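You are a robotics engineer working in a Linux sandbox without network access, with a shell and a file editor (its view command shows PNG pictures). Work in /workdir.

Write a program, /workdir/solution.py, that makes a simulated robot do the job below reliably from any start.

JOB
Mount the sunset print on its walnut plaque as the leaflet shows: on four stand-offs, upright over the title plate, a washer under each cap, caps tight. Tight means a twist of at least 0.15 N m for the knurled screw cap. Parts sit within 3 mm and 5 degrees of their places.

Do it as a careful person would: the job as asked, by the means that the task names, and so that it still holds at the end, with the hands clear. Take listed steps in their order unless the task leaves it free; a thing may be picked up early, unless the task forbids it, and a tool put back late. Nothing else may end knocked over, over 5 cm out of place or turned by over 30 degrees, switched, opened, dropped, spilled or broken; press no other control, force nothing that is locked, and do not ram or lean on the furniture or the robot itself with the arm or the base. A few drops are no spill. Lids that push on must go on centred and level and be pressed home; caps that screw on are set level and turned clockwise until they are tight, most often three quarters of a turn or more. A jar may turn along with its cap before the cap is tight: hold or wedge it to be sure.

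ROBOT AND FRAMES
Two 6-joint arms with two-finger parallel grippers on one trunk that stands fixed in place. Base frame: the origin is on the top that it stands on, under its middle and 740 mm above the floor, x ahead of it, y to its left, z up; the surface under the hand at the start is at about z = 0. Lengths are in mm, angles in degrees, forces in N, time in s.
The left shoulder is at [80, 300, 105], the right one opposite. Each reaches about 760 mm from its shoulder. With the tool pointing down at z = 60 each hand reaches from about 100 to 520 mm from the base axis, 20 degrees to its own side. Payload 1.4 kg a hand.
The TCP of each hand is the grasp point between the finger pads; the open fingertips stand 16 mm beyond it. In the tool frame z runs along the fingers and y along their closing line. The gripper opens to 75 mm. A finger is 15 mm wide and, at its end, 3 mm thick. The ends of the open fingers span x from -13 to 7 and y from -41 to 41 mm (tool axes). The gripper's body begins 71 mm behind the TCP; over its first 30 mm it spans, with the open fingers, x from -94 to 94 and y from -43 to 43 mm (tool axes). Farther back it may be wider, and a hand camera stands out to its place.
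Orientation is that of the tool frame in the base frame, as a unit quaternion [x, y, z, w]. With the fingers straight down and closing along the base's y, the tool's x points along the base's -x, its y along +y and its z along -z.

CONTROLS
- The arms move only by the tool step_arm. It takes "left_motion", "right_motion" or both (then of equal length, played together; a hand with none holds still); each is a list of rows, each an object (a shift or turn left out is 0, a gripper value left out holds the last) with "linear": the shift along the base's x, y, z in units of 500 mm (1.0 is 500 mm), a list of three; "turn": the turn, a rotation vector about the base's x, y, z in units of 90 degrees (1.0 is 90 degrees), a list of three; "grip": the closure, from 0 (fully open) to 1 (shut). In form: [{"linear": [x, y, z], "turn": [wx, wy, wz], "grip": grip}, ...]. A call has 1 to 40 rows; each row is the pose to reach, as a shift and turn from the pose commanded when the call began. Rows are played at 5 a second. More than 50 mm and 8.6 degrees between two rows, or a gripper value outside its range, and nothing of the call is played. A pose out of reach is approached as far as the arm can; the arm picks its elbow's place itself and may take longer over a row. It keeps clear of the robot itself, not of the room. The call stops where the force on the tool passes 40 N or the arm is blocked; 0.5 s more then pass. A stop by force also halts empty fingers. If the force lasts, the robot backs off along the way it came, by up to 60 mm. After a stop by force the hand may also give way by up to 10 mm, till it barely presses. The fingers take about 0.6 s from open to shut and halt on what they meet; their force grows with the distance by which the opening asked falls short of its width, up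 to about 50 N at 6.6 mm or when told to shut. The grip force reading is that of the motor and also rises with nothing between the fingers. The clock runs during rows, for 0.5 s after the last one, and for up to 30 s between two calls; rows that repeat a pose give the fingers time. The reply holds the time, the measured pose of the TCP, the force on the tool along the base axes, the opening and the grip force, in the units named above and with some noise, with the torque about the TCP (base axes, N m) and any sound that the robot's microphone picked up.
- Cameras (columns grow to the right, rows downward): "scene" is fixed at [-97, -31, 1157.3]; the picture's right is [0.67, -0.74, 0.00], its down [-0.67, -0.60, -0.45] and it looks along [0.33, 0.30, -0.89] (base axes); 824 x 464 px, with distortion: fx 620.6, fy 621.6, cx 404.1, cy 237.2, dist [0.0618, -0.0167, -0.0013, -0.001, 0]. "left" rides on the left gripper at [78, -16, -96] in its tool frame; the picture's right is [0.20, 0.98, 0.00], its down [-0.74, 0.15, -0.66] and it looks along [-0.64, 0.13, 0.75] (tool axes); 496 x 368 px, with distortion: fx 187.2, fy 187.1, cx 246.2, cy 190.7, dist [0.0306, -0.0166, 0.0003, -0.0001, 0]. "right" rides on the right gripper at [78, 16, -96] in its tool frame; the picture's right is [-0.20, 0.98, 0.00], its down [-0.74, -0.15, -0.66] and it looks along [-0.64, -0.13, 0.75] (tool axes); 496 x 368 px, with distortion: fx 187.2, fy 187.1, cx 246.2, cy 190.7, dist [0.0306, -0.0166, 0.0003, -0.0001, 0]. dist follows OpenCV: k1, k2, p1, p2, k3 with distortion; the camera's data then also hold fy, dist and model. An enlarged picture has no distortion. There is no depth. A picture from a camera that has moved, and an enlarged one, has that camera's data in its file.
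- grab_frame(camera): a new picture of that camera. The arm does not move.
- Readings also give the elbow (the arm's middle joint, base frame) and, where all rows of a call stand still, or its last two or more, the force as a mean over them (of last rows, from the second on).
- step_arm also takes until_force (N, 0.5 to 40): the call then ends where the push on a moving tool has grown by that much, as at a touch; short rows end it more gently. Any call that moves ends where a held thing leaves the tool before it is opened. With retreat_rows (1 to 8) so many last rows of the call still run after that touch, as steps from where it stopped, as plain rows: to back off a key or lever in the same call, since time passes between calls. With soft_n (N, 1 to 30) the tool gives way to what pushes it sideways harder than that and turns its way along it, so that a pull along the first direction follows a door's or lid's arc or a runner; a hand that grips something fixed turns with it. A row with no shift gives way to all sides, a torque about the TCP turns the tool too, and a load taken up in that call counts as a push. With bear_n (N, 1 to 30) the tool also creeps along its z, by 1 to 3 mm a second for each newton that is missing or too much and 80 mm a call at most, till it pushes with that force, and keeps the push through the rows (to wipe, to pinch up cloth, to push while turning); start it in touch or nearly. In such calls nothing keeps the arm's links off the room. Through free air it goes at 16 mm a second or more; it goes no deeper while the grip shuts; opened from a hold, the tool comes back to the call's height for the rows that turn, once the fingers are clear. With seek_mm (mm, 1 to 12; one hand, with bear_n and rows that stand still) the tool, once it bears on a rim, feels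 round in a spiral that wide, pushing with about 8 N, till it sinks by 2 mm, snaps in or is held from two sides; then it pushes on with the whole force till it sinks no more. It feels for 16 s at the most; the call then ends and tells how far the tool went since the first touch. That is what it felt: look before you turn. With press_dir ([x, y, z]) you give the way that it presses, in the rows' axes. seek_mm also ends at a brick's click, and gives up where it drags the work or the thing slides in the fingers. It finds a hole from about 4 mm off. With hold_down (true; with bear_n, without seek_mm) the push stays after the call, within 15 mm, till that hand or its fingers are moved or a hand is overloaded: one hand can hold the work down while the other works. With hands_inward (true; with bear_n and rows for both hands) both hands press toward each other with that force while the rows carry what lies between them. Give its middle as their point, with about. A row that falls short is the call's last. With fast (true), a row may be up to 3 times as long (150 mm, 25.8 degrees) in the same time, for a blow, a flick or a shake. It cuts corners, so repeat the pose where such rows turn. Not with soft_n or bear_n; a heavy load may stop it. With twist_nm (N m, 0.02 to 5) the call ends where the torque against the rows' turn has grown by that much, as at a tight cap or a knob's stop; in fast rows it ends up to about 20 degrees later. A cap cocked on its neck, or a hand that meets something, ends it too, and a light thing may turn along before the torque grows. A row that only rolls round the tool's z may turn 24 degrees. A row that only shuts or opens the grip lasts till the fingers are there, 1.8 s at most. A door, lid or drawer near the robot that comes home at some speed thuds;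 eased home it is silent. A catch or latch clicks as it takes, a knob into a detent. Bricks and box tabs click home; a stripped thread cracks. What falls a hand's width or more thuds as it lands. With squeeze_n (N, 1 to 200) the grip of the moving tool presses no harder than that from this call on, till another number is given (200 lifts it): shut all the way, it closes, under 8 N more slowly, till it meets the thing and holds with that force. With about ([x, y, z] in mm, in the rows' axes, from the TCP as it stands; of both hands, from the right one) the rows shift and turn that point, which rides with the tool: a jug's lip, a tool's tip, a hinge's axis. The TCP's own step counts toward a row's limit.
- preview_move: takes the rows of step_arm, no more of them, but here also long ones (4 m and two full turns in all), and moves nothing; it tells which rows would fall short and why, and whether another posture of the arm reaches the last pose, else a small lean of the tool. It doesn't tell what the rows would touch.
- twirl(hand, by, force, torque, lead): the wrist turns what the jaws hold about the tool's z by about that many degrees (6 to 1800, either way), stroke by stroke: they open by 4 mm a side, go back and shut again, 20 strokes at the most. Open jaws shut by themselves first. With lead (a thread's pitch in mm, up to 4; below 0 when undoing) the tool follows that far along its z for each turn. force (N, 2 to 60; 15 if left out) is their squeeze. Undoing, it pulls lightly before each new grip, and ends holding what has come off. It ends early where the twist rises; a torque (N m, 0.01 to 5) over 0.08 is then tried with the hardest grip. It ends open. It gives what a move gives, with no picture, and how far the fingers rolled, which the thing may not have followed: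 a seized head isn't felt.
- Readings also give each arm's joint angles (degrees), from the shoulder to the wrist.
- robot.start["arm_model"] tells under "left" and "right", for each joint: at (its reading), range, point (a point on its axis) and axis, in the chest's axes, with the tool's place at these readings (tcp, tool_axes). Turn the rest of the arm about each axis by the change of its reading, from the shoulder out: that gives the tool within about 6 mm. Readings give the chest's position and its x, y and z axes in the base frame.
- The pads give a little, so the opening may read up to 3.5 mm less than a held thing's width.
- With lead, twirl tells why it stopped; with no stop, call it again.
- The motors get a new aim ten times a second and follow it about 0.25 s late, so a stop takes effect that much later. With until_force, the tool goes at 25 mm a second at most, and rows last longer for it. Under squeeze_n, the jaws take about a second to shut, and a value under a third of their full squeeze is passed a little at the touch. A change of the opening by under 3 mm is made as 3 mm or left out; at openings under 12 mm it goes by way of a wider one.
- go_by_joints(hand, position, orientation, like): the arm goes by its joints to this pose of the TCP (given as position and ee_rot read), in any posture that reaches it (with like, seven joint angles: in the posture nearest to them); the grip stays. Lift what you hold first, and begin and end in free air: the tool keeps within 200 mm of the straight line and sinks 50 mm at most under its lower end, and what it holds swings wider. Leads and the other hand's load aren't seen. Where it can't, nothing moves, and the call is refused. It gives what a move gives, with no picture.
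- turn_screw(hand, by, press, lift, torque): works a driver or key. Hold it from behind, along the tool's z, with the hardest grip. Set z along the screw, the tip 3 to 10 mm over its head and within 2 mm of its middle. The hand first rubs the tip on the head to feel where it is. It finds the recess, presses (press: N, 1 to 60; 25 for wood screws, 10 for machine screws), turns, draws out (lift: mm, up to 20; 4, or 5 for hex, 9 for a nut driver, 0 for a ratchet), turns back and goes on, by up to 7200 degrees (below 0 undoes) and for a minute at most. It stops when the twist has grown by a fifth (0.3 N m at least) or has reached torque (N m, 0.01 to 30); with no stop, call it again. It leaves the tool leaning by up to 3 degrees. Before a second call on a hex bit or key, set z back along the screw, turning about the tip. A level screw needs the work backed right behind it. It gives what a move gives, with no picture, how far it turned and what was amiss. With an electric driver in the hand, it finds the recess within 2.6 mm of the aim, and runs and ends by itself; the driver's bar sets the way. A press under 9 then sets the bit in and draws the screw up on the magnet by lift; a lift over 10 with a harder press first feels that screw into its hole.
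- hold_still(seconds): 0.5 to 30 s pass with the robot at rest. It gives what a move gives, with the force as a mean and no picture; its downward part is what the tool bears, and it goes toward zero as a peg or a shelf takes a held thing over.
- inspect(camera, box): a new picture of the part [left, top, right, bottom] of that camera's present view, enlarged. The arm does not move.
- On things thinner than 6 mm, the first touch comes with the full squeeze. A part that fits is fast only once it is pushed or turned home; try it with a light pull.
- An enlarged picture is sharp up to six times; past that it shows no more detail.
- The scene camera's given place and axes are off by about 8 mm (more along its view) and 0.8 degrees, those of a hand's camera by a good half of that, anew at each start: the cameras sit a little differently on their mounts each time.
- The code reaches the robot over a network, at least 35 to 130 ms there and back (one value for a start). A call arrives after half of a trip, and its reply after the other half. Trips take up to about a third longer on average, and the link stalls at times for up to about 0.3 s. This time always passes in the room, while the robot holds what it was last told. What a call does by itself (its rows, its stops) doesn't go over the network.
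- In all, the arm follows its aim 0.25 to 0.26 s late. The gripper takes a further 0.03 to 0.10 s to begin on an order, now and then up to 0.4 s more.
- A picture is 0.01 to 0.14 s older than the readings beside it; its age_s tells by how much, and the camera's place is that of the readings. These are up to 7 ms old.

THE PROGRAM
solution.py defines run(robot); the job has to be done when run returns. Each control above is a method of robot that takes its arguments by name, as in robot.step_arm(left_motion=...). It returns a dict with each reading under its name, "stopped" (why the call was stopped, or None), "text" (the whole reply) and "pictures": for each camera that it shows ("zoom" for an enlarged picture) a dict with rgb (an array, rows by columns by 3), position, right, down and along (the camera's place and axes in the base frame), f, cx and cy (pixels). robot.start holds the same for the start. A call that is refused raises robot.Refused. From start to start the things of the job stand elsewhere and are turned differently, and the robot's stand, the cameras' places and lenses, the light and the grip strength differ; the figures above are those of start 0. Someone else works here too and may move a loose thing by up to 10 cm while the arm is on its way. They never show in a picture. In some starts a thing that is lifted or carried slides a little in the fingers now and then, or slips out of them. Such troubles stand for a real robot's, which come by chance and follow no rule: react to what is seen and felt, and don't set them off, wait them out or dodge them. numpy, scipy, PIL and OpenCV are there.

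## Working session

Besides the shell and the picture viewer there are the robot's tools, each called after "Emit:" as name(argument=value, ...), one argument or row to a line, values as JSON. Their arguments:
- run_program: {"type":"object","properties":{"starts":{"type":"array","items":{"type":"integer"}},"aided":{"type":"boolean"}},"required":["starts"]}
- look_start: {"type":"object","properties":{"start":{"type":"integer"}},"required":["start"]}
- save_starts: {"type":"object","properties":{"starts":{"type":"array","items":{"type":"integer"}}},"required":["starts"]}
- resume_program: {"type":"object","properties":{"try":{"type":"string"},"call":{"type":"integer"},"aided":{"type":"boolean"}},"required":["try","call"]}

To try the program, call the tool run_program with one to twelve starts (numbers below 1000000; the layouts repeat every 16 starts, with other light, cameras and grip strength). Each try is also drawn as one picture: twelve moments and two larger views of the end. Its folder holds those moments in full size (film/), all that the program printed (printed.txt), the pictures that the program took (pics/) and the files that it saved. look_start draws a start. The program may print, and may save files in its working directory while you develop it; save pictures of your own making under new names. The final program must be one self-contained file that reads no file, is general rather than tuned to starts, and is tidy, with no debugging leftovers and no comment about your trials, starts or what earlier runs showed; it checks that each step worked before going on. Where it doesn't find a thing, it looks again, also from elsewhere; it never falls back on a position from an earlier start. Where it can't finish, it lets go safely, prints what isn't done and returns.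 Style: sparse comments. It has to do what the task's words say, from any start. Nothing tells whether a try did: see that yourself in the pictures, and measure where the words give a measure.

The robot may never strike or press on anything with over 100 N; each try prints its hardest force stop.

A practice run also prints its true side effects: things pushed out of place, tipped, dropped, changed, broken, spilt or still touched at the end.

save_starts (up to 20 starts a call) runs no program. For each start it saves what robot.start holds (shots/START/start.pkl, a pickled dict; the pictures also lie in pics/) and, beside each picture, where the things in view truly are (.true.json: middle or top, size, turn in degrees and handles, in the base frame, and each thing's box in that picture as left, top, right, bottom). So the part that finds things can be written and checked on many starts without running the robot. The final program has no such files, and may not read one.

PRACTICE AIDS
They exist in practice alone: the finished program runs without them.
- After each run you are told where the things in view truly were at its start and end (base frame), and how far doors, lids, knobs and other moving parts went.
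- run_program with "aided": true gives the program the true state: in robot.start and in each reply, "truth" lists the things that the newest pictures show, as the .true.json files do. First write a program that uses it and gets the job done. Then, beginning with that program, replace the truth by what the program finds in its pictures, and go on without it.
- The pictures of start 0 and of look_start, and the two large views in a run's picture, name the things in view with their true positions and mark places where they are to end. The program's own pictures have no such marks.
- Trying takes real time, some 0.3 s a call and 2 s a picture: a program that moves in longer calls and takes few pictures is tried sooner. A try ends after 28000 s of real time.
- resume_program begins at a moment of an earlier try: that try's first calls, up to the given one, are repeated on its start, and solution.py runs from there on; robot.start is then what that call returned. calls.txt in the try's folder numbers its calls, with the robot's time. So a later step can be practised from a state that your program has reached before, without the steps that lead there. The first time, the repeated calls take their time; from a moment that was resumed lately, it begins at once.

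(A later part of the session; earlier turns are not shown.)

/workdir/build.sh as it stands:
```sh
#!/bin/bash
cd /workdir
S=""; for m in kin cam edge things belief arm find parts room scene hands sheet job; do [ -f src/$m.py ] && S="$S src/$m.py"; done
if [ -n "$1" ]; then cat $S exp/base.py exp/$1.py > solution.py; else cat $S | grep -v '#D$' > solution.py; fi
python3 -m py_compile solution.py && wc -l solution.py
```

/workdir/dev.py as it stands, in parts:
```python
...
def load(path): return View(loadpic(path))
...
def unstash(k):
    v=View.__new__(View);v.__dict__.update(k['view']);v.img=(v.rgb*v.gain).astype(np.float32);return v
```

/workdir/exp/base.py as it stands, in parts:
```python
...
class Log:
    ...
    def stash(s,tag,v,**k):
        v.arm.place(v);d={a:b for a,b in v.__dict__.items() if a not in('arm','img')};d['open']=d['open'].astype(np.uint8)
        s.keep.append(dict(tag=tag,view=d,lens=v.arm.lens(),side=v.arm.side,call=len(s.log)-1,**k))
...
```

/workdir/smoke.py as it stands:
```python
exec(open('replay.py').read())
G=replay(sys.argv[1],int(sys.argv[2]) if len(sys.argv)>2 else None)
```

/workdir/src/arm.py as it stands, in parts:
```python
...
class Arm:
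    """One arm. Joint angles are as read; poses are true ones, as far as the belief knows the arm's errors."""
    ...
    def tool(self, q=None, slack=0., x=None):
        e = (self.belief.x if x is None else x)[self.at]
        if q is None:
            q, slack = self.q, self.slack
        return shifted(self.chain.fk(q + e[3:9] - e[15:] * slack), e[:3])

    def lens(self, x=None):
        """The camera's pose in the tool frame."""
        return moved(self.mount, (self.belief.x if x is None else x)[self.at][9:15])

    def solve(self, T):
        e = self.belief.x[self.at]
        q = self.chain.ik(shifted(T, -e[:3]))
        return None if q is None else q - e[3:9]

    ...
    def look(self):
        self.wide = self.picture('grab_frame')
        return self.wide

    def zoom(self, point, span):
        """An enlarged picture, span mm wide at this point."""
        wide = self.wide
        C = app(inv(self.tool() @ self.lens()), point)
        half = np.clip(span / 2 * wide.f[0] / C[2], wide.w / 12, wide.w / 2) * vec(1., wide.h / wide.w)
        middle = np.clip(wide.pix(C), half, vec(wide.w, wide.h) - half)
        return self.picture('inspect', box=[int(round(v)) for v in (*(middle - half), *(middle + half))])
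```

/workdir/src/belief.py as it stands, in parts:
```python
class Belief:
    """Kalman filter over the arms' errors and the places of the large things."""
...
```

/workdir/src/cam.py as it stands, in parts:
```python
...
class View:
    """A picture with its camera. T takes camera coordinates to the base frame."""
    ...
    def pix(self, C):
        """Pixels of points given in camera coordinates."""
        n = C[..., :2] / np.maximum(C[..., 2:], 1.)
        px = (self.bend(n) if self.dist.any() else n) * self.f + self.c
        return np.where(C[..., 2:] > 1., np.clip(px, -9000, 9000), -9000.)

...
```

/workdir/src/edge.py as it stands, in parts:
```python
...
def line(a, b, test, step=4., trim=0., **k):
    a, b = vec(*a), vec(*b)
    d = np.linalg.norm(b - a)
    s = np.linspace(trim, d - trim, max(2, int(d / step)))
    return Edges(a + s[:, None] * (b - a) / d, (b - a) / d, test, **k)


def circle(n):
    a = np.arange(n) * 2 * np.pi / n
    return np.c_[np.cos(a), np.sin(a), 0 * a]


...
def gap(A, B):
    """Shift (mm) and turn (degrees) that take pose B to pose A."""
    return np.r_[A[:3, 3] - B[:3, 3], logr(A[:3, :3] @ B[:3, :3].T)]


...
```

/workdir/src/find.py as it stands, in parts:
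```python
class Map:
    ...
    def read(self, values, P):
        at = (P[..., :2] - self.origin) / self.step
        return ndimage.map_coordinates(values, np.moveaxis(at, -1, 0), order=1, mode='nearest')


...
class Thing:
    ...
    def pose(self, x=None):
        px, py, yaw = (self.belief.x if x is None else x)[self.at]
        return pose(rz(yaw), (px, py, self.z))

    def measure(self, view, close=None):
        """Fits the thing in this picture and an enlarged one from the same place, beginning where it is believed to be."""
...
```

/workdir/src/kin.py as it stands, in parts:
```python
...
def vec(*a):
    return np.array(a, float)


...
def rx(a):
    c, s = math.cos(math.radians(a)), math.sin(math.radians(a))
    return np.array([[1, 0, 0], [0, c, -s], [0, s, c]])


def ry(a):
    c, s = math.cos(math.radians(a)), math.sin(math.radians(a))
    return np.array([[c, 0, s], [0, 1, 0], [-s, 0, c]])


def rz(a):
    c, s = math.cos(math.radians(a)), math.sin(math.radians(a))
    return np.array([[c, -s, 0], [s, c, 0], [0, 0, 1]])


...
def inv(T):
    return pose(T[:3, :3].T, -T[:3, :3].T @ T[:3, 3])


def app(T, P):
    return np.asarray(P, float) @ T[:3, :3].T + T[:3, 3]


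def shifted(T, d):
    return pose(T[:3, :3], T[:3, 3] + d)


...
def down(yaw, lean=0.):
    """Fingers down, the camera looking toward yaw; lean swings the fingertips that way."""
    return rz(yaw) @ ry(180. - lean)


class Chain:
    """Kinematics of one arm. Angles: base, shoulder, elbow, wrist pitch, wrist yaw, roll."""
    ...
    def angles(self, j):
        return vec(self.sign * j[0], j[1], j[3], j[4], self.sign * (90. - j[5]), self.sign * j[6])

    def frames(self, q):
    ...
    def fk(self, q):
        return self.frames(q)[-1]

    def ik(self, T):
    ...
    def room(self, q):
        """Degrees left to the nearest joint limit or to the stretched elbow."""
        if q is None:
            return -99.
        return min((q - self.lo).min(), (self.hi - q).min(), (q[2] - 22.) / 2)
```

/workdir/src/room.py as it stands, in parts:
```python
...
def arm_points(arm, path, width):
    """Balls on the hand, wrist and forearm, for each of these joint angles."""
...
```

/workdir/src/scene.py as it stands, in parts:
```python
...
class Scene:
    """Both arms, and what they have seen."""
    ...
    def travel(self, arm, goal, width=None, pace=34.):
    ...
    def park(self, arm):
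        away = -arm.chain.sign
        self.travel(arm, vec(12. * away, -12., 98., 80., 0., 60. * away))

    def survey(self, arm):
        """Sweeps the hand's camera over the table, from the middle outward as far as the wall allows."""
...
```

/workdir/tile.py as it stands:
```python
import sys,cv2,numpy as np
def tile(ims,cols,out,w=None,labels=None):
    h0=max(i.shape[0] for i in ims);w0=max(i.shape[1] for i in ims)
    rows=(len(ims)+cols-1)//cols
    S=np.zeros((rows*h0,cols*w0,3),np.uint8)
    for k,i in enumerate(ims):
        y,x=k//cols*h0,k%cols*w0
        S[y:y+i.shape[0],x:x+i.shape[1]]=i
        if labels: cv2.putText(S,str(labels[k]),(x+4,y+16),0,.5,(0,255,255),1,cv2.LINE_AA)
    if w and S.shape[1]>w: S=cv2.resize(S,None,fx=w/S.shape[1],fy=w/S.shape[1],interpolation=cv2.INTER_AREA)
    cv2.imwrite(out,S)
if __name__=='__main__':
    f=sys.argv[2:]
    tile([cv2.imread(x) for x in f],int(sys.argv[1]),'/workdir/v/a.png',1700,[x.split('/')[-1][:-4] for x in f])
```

```bash
cd /workdir; d=runs/016_start0; python3 - <<'E'
import glob,cv2
from tile import tile
f=sorted(glob.glob('runs/016_start0/pics/*_zoom.png'),key=lambda x:int(x.split('/')[-1].split('_')[0]))
print(len(f));g=[f[i] for i in (5,6,13,14,20,21,29,30)]+f[-12:][:4]+f[-4:]
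tile([cv2.imread(x) for x in g],4,'v/a.png',1600,[x.split('/')[-1] for x in g])
E
ls -la --time-style=full-iso $d/pics | sed -n '4p;$p'; ls -la --time-style=full-iso $d; tail -12 $d/calls.txt
```

```text
46
-rw-r--r-- 1 agent agent    273 1970-01-01 00:00:00.000000000 +0000 000_left.json
-rw-r--r-- 1 agent agent 253842 1970-01-01 00:00:00.000000000 +0000 273_zoom.png
total 47476
drwxr-xr-x  4 agent agent     4096 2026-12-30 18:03:08.294934975 +0000 .
drwxr-xr-x 32 agent agent     4096 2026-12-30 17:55:46.106916324 +0000 ..
-rw-r--r--  1 agent agent     4893 1970-01-01 00:00:00.000000000 +0000 calls.txt
drwxr-xr-x  2 agent agent     4096 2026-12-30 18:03:08.098934967 +0000 film
-rw-r--r--  1 agent agent  1294925 1970-01-01 00:00:00.000000000 +0000 film.png
-rw-r--r--  1 agent agent 46845336 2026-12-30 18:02:52.138934294 +0000 keep.pkl
-rw-r--r--  1 agent agent   370240 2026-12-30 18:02:52.042934289 +0000 log.pkl
drwxr-xr-x  2 agent agent     4096 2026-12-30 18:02:52.007289198 +0000 pics
-rw-r--r--  1 agent agent     8574 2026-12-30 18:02:47.938934116 +0000 printed.txt
-rw-r--r--  1 agent agent    61405 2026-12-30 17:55:46.124385573 +0000 solution.py
230 309.5 s grab_frame
231 309.6 s inspect
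232 310.8 s step_arm
233 310.9 s grab_frame
234 311.0 s inspect
235 312.3 s step_arm
236 351.3 s twirl
237 351.4 s inspect
238 352.6 s step_arm
239 354.4 s step_arm
240 355.1 s go_by_joints
241 355.2 s inspect
```

View /workdir/v/a.png

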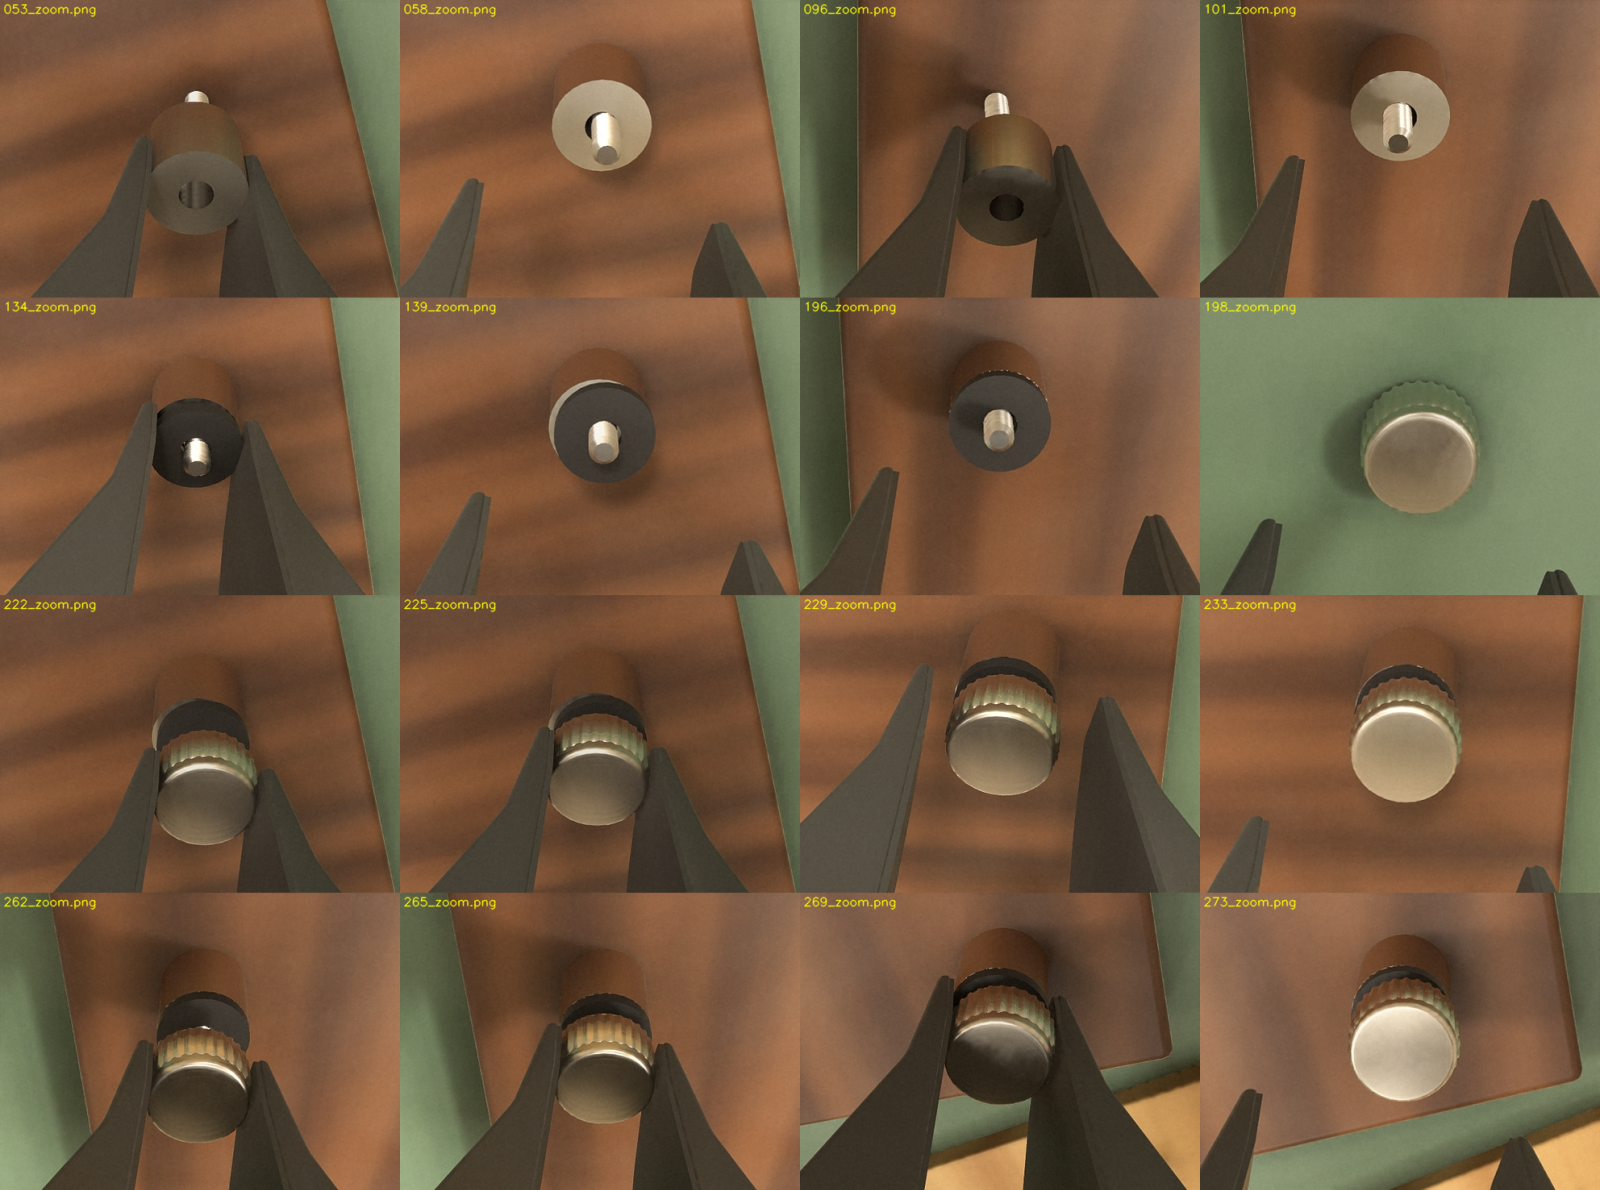

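```bash
cd /workdir
cat > exp/e9.py <<'E'
def main(r):
    S=Scene(r);L,R=S.left,S.right
    S.survey(L);S.park(L);S.survey(R)
    # self collision probes
    S.travel(L,L.solve(pose(down(0),(260,300,130))),40.)
    out=[]
    for rad in (70,85,100,115,130,150):
      for dy in (0,30,60,90,120,-30,-60,-90,-120):
        for lean in (0,-30,20):
            T=pose(down(dy,lean),(60+rad,300,22));q=L.solve(T)
            if L.chain.room(q)<0: continue
            d=gap(L.chain.fk(q),L.chain.fk(L.aim))
            t=r.preview_move(left_motion=[{'linear':(d[:3]/500).tolist(),'turn':(d[3:]/90).tolist()}])['text']
            out.append((rad,dy,lean,q,t))
    pickle.dump(out,open('prev.pkl','wb'))
    def aimcam(arm,eye,at):
        best=[]
        for yaw in range(0,360,10):
            for lean in range(-60,100,10):
              for side in range(-60,61,15):
                Rm=down(yaw,lean)@rx(side);T=pose(Rm,eye-Rm@arm.lens()[:3,3]);q=arm.solve(T)
                c=(T@arm.lens());v=app(inv(c),at)
                if arm.chain.room(q)>3: best.append((np.hypot(v[0]/abs(v[2]),v[1]/abs(v[2])+.35)+9*(v[2]<0),q))
        return min(best,key=lambda b:b[0])[1]
    S.travel(R,aimcam(R,vec(330,-230,250),vec(330,100,250)),0.)
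    for q in ((-25,25,80,0,0,0),(-25,25,80,0,0,90),(-25,25,80,0,0,-90),(-25,25,80,70,-70,0),(-25,25,80,70,70,0)):
        q=vec(*q);q[1:3]=(0,60);q[0]=-20;q[3]+=30*(q[3]==0)
        S.travel(L,q,12.)
        v=R.look();r.stash('side',v,frames=[shifted(f,S.belief.x[L.at][:3]) for f in L.chain.frames(L.q+S.belief.x[L.at][3:9])],balls=arm_points(L,[L.q],12.)[0])
        v=R.zoom(app(L.tool(),(-30,0,-130)),420);r.stash('zoom',v,frames=[shifted(f,S.belief.x[L.at][:3]) for f in L.chain.frames(L.q+S.belief.x[L.at][3:9])],balls=arm_points(L,[L.q],12.)[0])
E
./build.sh e9;python3 smoke.py runs/014_start0 2>&1 | tail
```

```text
1345 solution.py
-- call 12: step_arm instead of inspect
```

Emit:
run_program(
  starts=[0],
)

```text
start 0: the program ran to its end; ended at 84 s after 192 calls; force stops 0; side effects: none; picture: runs/017_start0/film.png
truly, at the start (base frame, mm): walnut plaque middle [299.0, 420.0, 25.0], turned -91.0 degrees; sunset metal print middle [376.0, 707.0, 41.0], turned -85.0 degrees; stand-off barrel middle [337.0, 209.0, 18.0], turned 7.0 degrees; nylon washer middle [266.0, 227.0, 19.0], turned -169.0 degrees; stand-off barrel middle [471.0, 286.0, 10.0], turned 172.0 degrees; nylon washer middle [277.0, 176.0, 19.0], turned -169.0 degrees; stand-off barrel middle [153.0, 254.0, 10.0], turned -2.0 degrees; nylon washer middle [287.0, 125.0, 19.0], turned -169.0 degrees; stand-off barrel middle [400.0, 12.0, 10.0], turned 48.0 degrees; nylon washer middle [297.0, 74.0, 19.0], turned -169.0 degrees; knurled screw cap middle [164.0, 497.0, 6.0], turned 69.0 degrees; knurled screw cap middle [444.0, 546.0, 6.0], turned -31.0 degrees; knurled screw cap middle [158.0, 77.0, 6.0], turned -35.0 degrees; knurled screw cap middle [490.0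, 138.0, 6.0], turned 176.0 degrees; hardware board middle [338.0, 162.0, 10.0], turned -79.0 degrees; window frame middle [463.0, -160.0, 14.0], turned -92.0 degrees
truly, at the end (base frame, mm): walnut plaque middle [299.0, 420.0, 25.0], turned -91.0 degrees; sunset metal print middle [376.0, 707.0, 41.0], turned -85.0 degrees; stand-off barrel middle [337.0, 209.0, 18.0], turned 7.0 degrees; nylon washer middle [266.0, 227.0, 19.0], turned -169.0 degrees; stand-off barrel middle [471.0, 286.0, 10.0], turned 172.0 degrees; nylon washer middle [277.0, 176.0, 19.0], turned -169.0 degrees; stand-off barrel middle [153.0, 254.0, 10.0], turned -2.0 degrees; nylon washer middle [287.0, 125.0, 19.0], turned -169.0 degrees; stand-off barrel middle [400.0, 12.0, 10.0], turned 48.0 degrees; nylon washer middle [297.0, 74.0, 19.0], turned -169.0 degrees; knurled screw cap middle [164.0, 497.0, 6.0], turned 69.0 degrees; knurled screw cap middle [444.0, 546.0, 6.0], turned -31.0 degrees; knurled screw cap middle [158.0, 77.0, 6.0], turned -35.0 degrees; knurled screw cap middle [490.0, 138.0, 6.0], turned 176.0 degrees; transfer card middle [291.0, -155.0, 14.0], turned -87.0 degrees; window frame middle [463.0, -160.0, 14.0], turned -92.0 degrees
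```

```bash
cd /workdir; cat > t2.py <<'E'
exec(open('dev.py').read())
P=pickle.load(open('runs/017_start0/prev.pkl','rb'));print(set(p[4][:160] for p in P[:3]))
for lean in (0,-30,20):
    print('lean',lean)
    for rad in (70,85,100,115,130,150):
        print(rad,[next((('X' if 'body' in p[4] else 'r' if 'short' in p[4] and 'no row' not in p[4].lower() else 'o') for p in P if p[:3]==(rad,dy,lean)),'.') for dy in (-120,-90,-60,-30,0,30,60,90,120)])
K,_=pickle.load(open('runs/017_start0/keep.pkl','rb'));ims=[]
for k in K:
    if k['tag']!='zoom':continue
    v=unstash(k);im=cv2.resize(v.rgb[:,:,::-1],None,fx=1.5,fy=1.5,interpolation=cv2.INTER_CUBIC)
    for b in k['balls']:
        C=app(inv(v.T),b[:3]);px=v.pix(C)*1.5;cv2.circle(im,tuple(px.astype(int).tolist()),max(1,int(1.5*b[3]*v.f[0]/C[2])),(0,255,255),1,cv2.LINE_AA)
    ims.append(im)
tile(ims,3,'v/a.png',2000)
E
python3 t2.py
```

```text
{"left hand would fall short: row 1 (row 1: the arm would meet the robot's body; short by 80.0 mm and 0.0 degrees; no clear posture reaches the last pose from her", "left hand would fall short: row 1 (row 1: the arm would meet the robot's body; short by 96.0 mm and 13.0 degrees; no clear posture reaches the last pose from he", "left hand would fall short: row 1 (row 1: the arm would meet the robot's body; short by 41.0 mm and 7.0 degrees; no clear posture reaches the last pose from her"}
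lean 0
70 ['X', 'X', 'X', 'X', 'X', 'X', 'X', 'X', 'X']
85 ['X', 'X', 'X', 'X', 'X', 'o', 'X', 'X', 'X']
100 ['X', 'X', 'X', 'X', 'X', 'o', 'X', 'X', 'X']
115 ['X', 'o', 'o', 'X', 'X', 'o', 'o', 'o', 'X']
130 ['o', 'o', 'o', 'X', 'X', 'o', 'o', 'o', 'o']
150 ['o', 'o', 'o', 'X', 'X', 'o', 'o', 'o', 'o']
lean -30
70 ['X', 'X', 'X', 'X', 'X', 'o', 'X', 'X', 'X']
85 ['X', 'X', 'X', 'X', 'X', 'o', 'o', 'X', 'X']
100 ['X', 'o', 'o', 'X', 'o', 'o', 'o', 'X', 'X']
115 ['X', 'o', 'o', 'o', 'o', 'o', 'o', 'o', 'X']
130 ['X', 'o', 'o', 'o', 'o', 'o', 'o', 'o', 'X']
150 ['o', 'o', 'o', 'o', 'o', 'o', 'o', 'o', 'o']
lean 20
70 ['.', 'X', 'X', 'X', 'X', 'X', 'X', 'X', '.']
85 ['.', 'X', 'X', 'X', 'X', 'X', 'X', 'X', '.']
100 ['.', 'X', 'X', 'X', 'X', 'X', 'X', 'X', '.']
115 ['.', 'o', 'X', 'X', 'X', 'X', 'X', 'o', '.']
130 ['.', 'o', 'o', 'X', 'X', 'o', 'o', 'o', '.']
150 ['.', 'o', 'o', 'X', 'X', 'o', 'o', 'o', '.']
```

View /workdir/v/a.png

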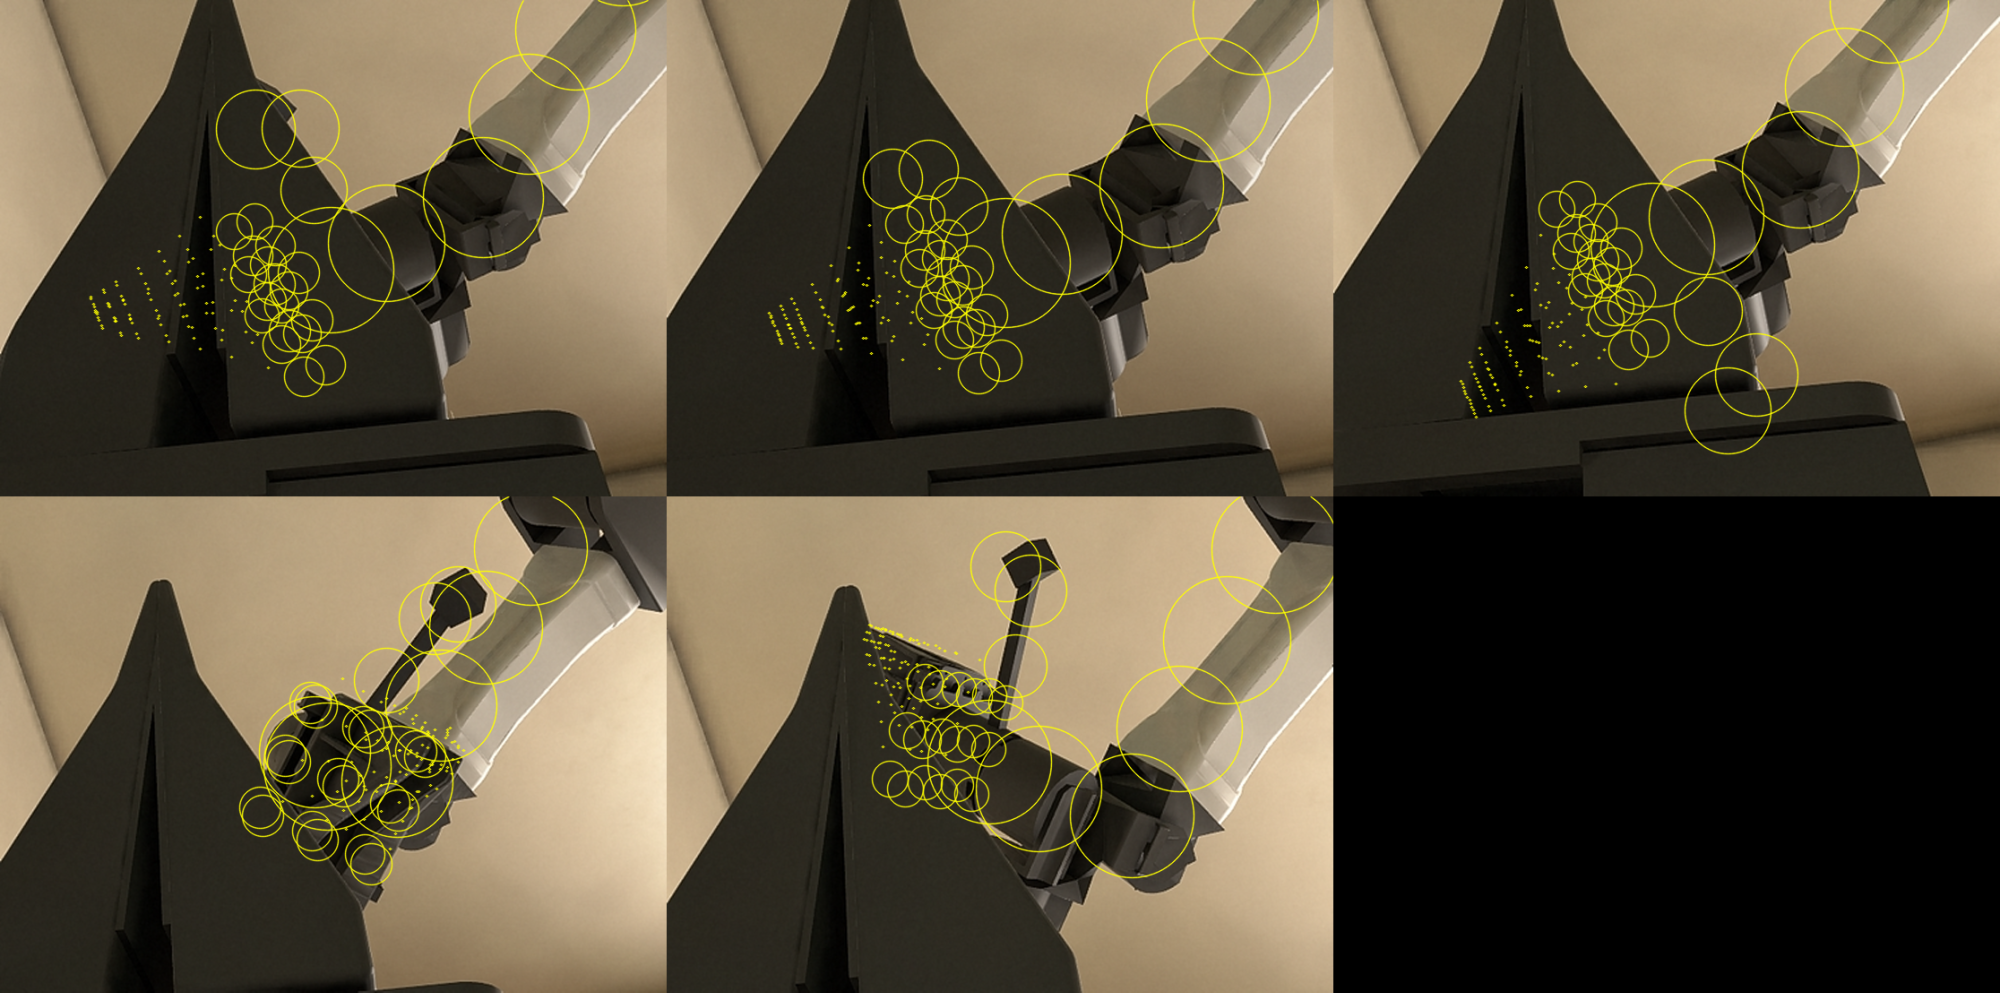

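```bash
cd /workdir; cat > exp/e10.py <<'E'
def main(r):
    B=Belief();rng=np.random.default_rng(int(abs(r.start['left_position'][0]*10+r.start['right_position'][2]*1000)));out=[]
    for n in range(520):
        A=Arm.__new__(Arm);side='left' if n%4 else 'right';ch=Chain(side,r.start['arm_model'][side],105.);q0=ch.angles(r.start[side+'_joint angles'])
        while True:
            if n%3: q=ch.ik(pose(down(rng.uniform(-125,125),rng.uniform(-35,25)),ch.base*[1,1,0]+(rng.uniform(65,170),0,rng.uniform(15,130))))
            else:
                R=rz(rng.uniform(-130,130))@ry(90+rng.uniform(0,30))@rz(rng.choice([0,180])+90);q=ch.ik(pose(R,ch.base*[1,1,0]+(rng.uniform(120,450),0,rng.uniform(45,130))))
            if ch.room(q)>1: break
        q[0]=rng.uniform(-40,40)
        d=gap(ch.fk(q),ch.fk(q0))
        rows=[gap(ch.fk(q0+(q-q0)*s),ch.fk(q0)) for s in (.25,.5,.75,1)]
        t=r.r.preview_move(**{side+'_motion':[{'linear':(d[:3]/500).tolist(),'turn':(d[3:]/90).tolist()} for d in rows]})['text']
        out.append((side,q,t))
    pickle.dump((out,View(r.start['pictures']['left']).T),open('prev.pkl','wb'))
E
./build.sh e10
```

```text
1330 solution.py
```

Emit:
run_program(
  starts=[0,1,2],
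)

```text
start 0: the program ran to its end; ended at 25 s after 520 calls; force stops 0; side effects: none; picture: runs/018_start0/film.png
truly, at the start (base frame, mm): walnut plaque middle [299.0, 420.0, 25.0], turned -91.0 degrees; sunset metal print middle [376.0, 707.0, 41.0], turned -85.0 degrees; stand-off barrel middle [337.0, 209.0, 18.0], turned 7.0 degrees; nylon washer middle [266.0, 227.0, 19.0], turned -169.0 degrees; stand-off barrel middle [471.0, 286.0, 10.0], turned 172.0 degrees; nylon washer middle [277.0, 176.0, 19.0], turned -169.0 degrees; stand-off barrel middle [153.0, 254.0, 10.0], turned -2.0 degrees; nylon washer middle [287.0, 125.0, 19.0], turned -169.0 degrees; stand-off barrel middle [400.0, 12.0, 10.0], turned 48.0 degrees; nylon washer middle [297.0, 74.0, 19.0], turned -169.0 degrees; knurled screw cap middle [164.0, 497.0, 6.0], turned 69.0 degrees; knurled screw cap middle [444.0, 546.0, 6.0], turned -31.0 degrees; knurled screw cap middle [158.0, 77.0, 6.0], turned -35.0 degrees; knurled screw cap middle [490.0, 138.0, 6.0], turned 176.0 degrees; hardware board middle [338.0, 162.0, 10.0], turned -79.0 degrees; window frame middle [463.0, -160.0, 14.0], turned -92.0 degrees
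truly, at the end (base frame, mm): walnut plaque middle [299.0, 420.0, 25.0], turned -91.0 degrees; sunset metal print middle [376.0, 707.0, 41.0], turned -85.0 degrees; stand-off barrel middle [337.0, 209.0, 18.0], turned 7.0 degrees; nylon washer middle [266.0, 227.0, 19.0], turned -169.0 degrees; stand-off barrel middle [471.0, 286.0, 10.0], turned 172.0 degrees; nylon washer middle [277.0, 176.0, 19.0], turned -169.0 degrees; stand-off barrel middle [153.0, 254.0, 10.0], turned -2.0 degrees; nylon washer middle [287.0, 125.0, 19.0], turned -169.0 degrees; stand-off barrel middle [400.0, 12.0, 10.0], turned 48.0 degrees; nylon washer middle [297.0, 74.0, 19.0], turned -169.0 degrees; knurled screw cap middle [164.0, 497.0, 6.0], turned 69.0 degrees; knurled screw cap middle [444.0, 546.0, 6.0], turned -31.0 degrees; knurled screw cap middle [158.0, 77.0, 6.0], turned -35.0 degrees; knurled screw cap middle [490.0, 138.0, 6.0], turned 176.0 degrees; hardware board middle [338.0, 162.0, 10.0], turned -79.0 degrees; window frame middle [463.0, -160.0, 14.0], turned -92.0 degrees

start 1: the program ran to its end; ended at 28 s after 520 calls; force stops 0; side effects: none; picture: runs/018_start1/film.png
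truly, at the start (base frame, mm): walnut plaque middle [270.0, 391.0, 25.0], turned -67.0 degrees; sunset metal print middle [385.0, 696.0, 41.0], turned -103.0 degrees; stand-off barrel middle [182.0, 163.0, 10.0], turned 97.0 degrees; nylon washer middle [265.0, 188.0, 19.0], turned -180.0 degrees; stand-off barrel middle [425.0, 186.0, 10.0], turned -90.0 degrees; nylon washer middle [265.0, 136.0, 19.0], turned -180.0 degrees; stand-off barrel middle [351.0, 99.0, 18.0], turned 166.0 degrees; nylon washer middle [265.0, 84.0, 19.0], turned -180.0 degrees; stand-off barrel middle [536.0, 185.0, 10.0], turned -151.0 degrees; nylon washer middle [265.0, 32.0, 19.0], turned -180.0 degrees; knurled screw cap middle [456.0, 332.0, 6.0], turned 3.0 degrees; knurled screw cap middle [197.0, -2.0, 6.0], turned 130.0 degrees; knurled screw cap middle [441.0, 79.0, 6.0], turned -69.0 degrees; knurled screw cap middle [370.0, 23.0, 14.0], turned -89.0 degrees; window frame middle [463.0, -210.0, 14.0], turned -92.0 degrees; transfer card middle [291.0, -205.0, 14.0], turned -87.0 degrees
truly, at the end (base frame, mm): walnut plaque middle [270.0, 391.0, 25.0], turned -67.0 degrees; sunset metal print middle [385.0, 696.0, 41.0], turned -103.0 degrees; stand-off barrel middle [182.0, 163.0, 10.0], turned 97.0 degrees; nylon washer middle [265.0, 188.0, 19.0], turned -180.0 degrees; stand-off barrel middle [425.0, 186.0, 10.0], turned -90.0 degrees; nylon washer middle [265.0, 136.0, 19.0], turned -180.0 degrees; stand-off barrel middle [351.0, 99.0, 18.0], turned 166.0 degrees; nylon washer middle [265.0, 84.0, 19.0], turned -180.0 degrees; stand-off barrel middle [536.0, 185.0, 10.0], turned -151.0 degrees; nylon washer middle [265.0, 32.0, 19.0], turned -180.0 degrees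; knurled screw cap middle [456.0, 332.0, 6.0], turned 3.0 degrees; knurled screw cap middle [197.0, -2.0, 6.0], turned 130.0 degrees; knurled screw cap middle [441.0, 79.0, 6.0], turned -69.0 degrees; knurled screw cap middle [370.0, 23.0, 14.0], turned -89.0 degrees; window frame middle [463.0, -210.0, 14.0], turned -92.0 degrees; transfer card middle [291.0, -205.0, 14.0], turned -87.0 degrees

start 2: the program ran to its end; ended at 53 s after 520 calls; force stops 0; side effects: none; picture: runs/018_start2/film.png
truly, at the start (base frame, mm): walnut plaque middle [314.0, 90.0, 25.0], turned -90.0 degrees; sunset metal print middle [243.0, 412.0, 41.0], turned -51.0 degrees; stand-off barrel middle [464.0, -34.0, 10.0], turned -166.0 degrees; nylon washer middle [265.0, -112.0, 19.0], turned -180.0 degrees; stand-off barrel middle [308.0, -306.0, 10.0], turned -16.0 degrees; nylon washer middle [265.0, -164.0, 19.0], turned -180.0 degrees; stand-off barrel middle [447.0, 137.0, 10.0], turned -49.0 degrees; nylon washer middle [265.0, -216.0, 19.0], turned -180.0 degrees; stand-off barrel middle [499.0, -323.0, 10.0], turned 83.0 degrees; nylon washer middle [265.0, -268.0, 19.0], turned -180.0 degrees; knurled screw cap middle [147.0, 39.0, 6.0], turned 38.0 degrees; knurled screw cap middle [537.0, -163.0, 6.0], turned -40.0 degrees; knurled screw cap middle [311.0, -178.0, 14.0], turned 153.0 degrees; knurled screw cap middle [149.0, -120.0, 6.0], turned -164.0 degrees; hardware board middle [323.0, -190.0, 10.0], turned -90.0 degrees; window frame middle [463.0, -510.0, 14.0], turned -92.0 degrees
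truly, at the end (base frame, mm): walnut plaque middle [314.0, 90.0, 25.0], turned -90.0 degrees; sunset metal print middle [243.0, 412.0, 41.0], turned -51.0 degrees; stand-off barrel middle [464.0, -34.0, 10.0], turned -166.0 degrees; nylon washer middle [265.0, -112.0, 19.0], turned -180.0 degrees; stand-off barrel middle [308.0, -306.0, 10.0], turned -16.0 degrees; nylon washer middle [265.0, -164.0, 19.0], turned -180.0 degrees; stand-off barrel middle [447.0, 137.0, 10.0], turned -49.0 degrees; nylon washer middle [265.0, -216.0, 19.0], turned -180.0 degrees; stand-off barrel middle [499.0, -323.0, 10.0], turned 83.0 degrees; nylon washer middle [265.0, -268.0, 19.0], turned -180.0 degrees; knurled screw cap middle [147.0, 39.0, 6.0], turned 38.0 degrees; knurled screw cap middle [537.0, -163.0, 6.0], turned -40.0 degrees; knurled screw cap middle [311.0, -178.0, 14.0], turned 153.0 degrees; knurled screw cap middle [149.0, -120.0, 6.0], turned -164.0 degrees; hardware board middle [323.0, -190.0, 10.0], turned -90.0 degrees; window frame middle [463.0, -510.0, 14.0], turned -92.0 degrees
```

```bash
cd /workdir; cat > t2.py <<'E'
import pickle,glob,re,collections
P=[p for f in glob.glob('runs/018_*/prev.pkl') for p in pickle.load(open(f,'rb'))[0]]
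c=collections.Counter(re.sub(r'-?[\d.]+','#',p[2].split('\n')[0]).replace('left','S').replace('right','S')[:330] for p in P)
for k,n in c.most_common(8): print(n,k)
E
python3 t2.py
```

```text
969 every row is in reach
276 S hand would fall short: row # (row #: the arm would meet the robot's body; short by # mm and # degrees; no clear posture reaches the last pose from here; it does with the tool turned by [#, #, #] degrees about the base axes)
253 S hand would fall short: row # (row #: the arm would meet the robot's body; short by # mm and # degrees; no clear posture reaches the last pose from here)
45 S hand would fall short: row #, # (row #: the arm would meet the robot's body; short by # mm and # degrees; no clear posture reaches the last pose from here)
9 S hand would fall short: row #, # (row #: the arm would meet the robot's body; short by # mm and # degrees; no clear posture reaches the last pose from here; it does with the tool turned by [#, #, #] degrees about the base axes)
5 S hand would fall short: row # (row #: joint # at its end (# is at the shoulder); short by # mm and # degrees; another posture of the arm reaches the last pose)
2 S hand would fall short: row # (row #: the arm would meet the robot's body; short by # mm and # degrees; another posture of the arm reaches the last pose)
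1 S hand would fall short: row # (row #: joint #, # at its end (# is at the shoulder); short by # mm and # degrees; another posture of the arm reaches the last pose)
```

```bash
cd /workdir; cat > selffit.py <<'E'
exec(open('dev.py').read())
from scipy.optimize import minimize
st=pickle.load(open('shots/0/start.pkl','rb'));ch={s:Chain(s,st['arm_model'][s],105.) for s in('left','right')}
P=[p for f in glob.glob('runs/018_*/prev.pkl') for p in pickle.load(open(f,'rb'))[0] if 'at its end' not in p[2]]
X=np.array(['body' in p[2] for p in P]);F=np.array([ch[s].frames(q) for s,q,_ in P]);Q=np.array([p[1] for p in P]);sg=np.array([ch[p[0]].sign for p in P])
hor=np.abs(F[:,6,2,2])<.6
print('vertical',(~hor).sum(),X[~hor].mean(),'horizontal',hor.sum(),X[hor].mean())
# in the frame of the upper arm
M=np.linalg.inv(F[:,1])@F[:,6];M0=np.linalg.inv(F[:,0])@F[:,6];M2=np.linalg.inv(F[:,2])@F[:,6]
def pts(M,L): return np.einsum('nij,nkj->nki',M[:,:3,:3],L)+M[:,None,:3,3]
def score(p):
    cx,cy,cz,cr,R,Hy,Ru,bx,by,bz,Rb,yo=p
    cam=np.stack([np.c_[0*sg+cx*t+-5*(1-t),cy*sg*t,0*sg+cz*t-125*(1-t)] for t in (1,.75,.5)],1)
    body=np.array([(x,y,z) for x in np.linspace(bx,-88-bx,5) for y in(-by,by) for z in(bz,-100)])
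    L=np.concatenate([cam,np.broadcast_to(body,(len(sg),)+body.shape)],1);rad=np.r_[cr,cr/2,cr/2,np.zeros(len(body))]
    A=pts(M,L);B=pts(M0,L)
    a,b=np.hypot(A[...,0],A[...,2])-R,np.abs(A[...,1]-yo*sg[:,None]*0-yo)-Hy
    d1=np.hypot(np.maximum(a,0),np.maximum(b,0))+np.minimum(np.maximum(a,b),0)
    d2=np.sqrt(A[...,0]**2+A[...,1]**2+np.minimum(A[...,2],0)**2)-Ru
    d3=np.sqrt(B[...,0]**2+B[...,1]**2+np.maximum(B[...,2]+30,0)**2)-Rb
    return (np.minimum(np.minimum(d1,d2),d3)-rad).min(1)
def loss(p,m): 
    d=score(p)[m];return np.logaddexp(0,np.where(X[m],d,-d)/2).sum()+((p-p0)**2).sum()/400
p0=vec(82,16,-100,18,38,36,36,0,43,-72,45,0)
r=minimize(loss,p0,args=(~hor,),method='Powell',options=dict(maxfev=1500));p=r.x;d=score(p);print(p,r.fun)
for m in(~hor,hor):
    print('wrong',((d<0)!=X)[m].sum(),'X with d>0',np.sort(d[m&X])[-8:],'ok with d<0',np.sort(d[m&~X])[:8])
m=hor&X&(d>3);print(Q[m][:25],F[m][:25,6,:3,3]-F[m][:25,0,:3,3])
E
python3 selffit.py
```

```text
vertical 1038 0.45664739884393063 horizontal 516 0.21511627906976744
[  72.9    19.85 -134.8    15.92   71.42   21.97   56.13   -4.6    37.44  -37.9    44.99   -0.56] 179.63931821479204
wrong 62 X with d>0 [ 7.69  7.77  8.49  8.88  8.99 13.52 14.76 21.41] ok with d<0 [-6.95 -6.22 -5.72 -4.91 -4.82 -4.8  -4.5  -4.17]
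wrong 24 X with d>0 [ 1.34  1.9   2.22  2.94  3.74 15.69 17.03 17.96] ok with d<0 [-29.53 -24.69 -18.63 -17.51 -15.53 -14.18 -10.8  -10.25]
[[ 28.64  18.37 135.14  85.77  27.68 105.43]
 [-27.69  32.7  149.11  77.13  66.7  100.17]
 [-38.21 -78.56 173.67  25.24 -22.47 -77.38]
 [-38.61  15.87 168.32 -70.52 -77.89 -66.8 ]] [[  31.74  148.15  -55.  ]
 [ 183.62   95.47  -51.43]
 [  83.9  -197.44  -24.77]
 [  42.27 -252.68  -38.52]]
```

```bash
cd /workdir; cat > t2.py <<'E'
exec(open('selffit.py').read().split('def score')[0])
cam=np.c_[0*sg+78,16*sg,0*sg-96][:,None]
ims=[]
def plot(x,y,m,t):
    im=np.full((480,480,3),255,np.uint8)
    for g in range(-100,201,50): cv2.line(im,(160+int(1.6*g),0),(160+int(1.6*g),480),(200,200,200) if g else (0,0,0));cv2.line(im,(0,320-int(1.6*g)),(480,320-int(1.6*g)),(200,200,200) if g else (0,0,0))
    for a,b,c in zip(x[m],y[m],X[m]): cv2.circle(im,(160+int(1.6*a),320-int(1.6*b)),2,(0,0,255) if c else (0,150,0),-1)
    cv2.putText(im,t,(5,15),0,.5,(0,0,0));ims.append(im)
C=pts(M,cam)[:,0]
body=np.array([(x,y,z) for x in np.linspace(4,-92,9) for y in np.linspace(-43,43,7) for z in(-72,-100)])
Bd=pts(M,np.broadcast_to(body,(len(sg),)+body.shape));dist=np.sqrt(Bd[...,0]**2+Bd[...,1]**2+np.minimum(Bd[...,2],0)**2);N=Bd[np.arange(len(sg)),dist.argmin(1)];far=dist.min(1)>72
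print(far.sum())
plot(C[:,0],C[:,1],far&(np.abs(C[:,2])<40),'cam x,y |z|<40');plot(C[:,0],C[:,1],far&(C[:,2]>40),'cam x,y z>40');plot(C[:,0],C[:,2],far&(np.abs(C[:,1])<45),'cam x,z');plot(C[:,1],C[:,2],far&(np.abs(C[:,0])<45),'cam y,z')
cf=np.hypot(C[:,0],C[:,1])>85
plot(N[:,0],N[:,1],cf&(N[:,2]<40),'body x,y z<40');plot(N[:,0],N[:,1],cf&(N[:,2]>40),'body x,y z>40');plot(N[:,0],N[:,2],cf,'body x,z');plot(dist.min(1),np.hypot(C[:,0],C[:,1]),~hor,'dist body,cam')
tile(ims,4,'v/a.png',1920)
E
python3 t2.py
```

```text
vertical 1038 0.45664739884393063 horizontal 516 0.21511627906976744
1096
```

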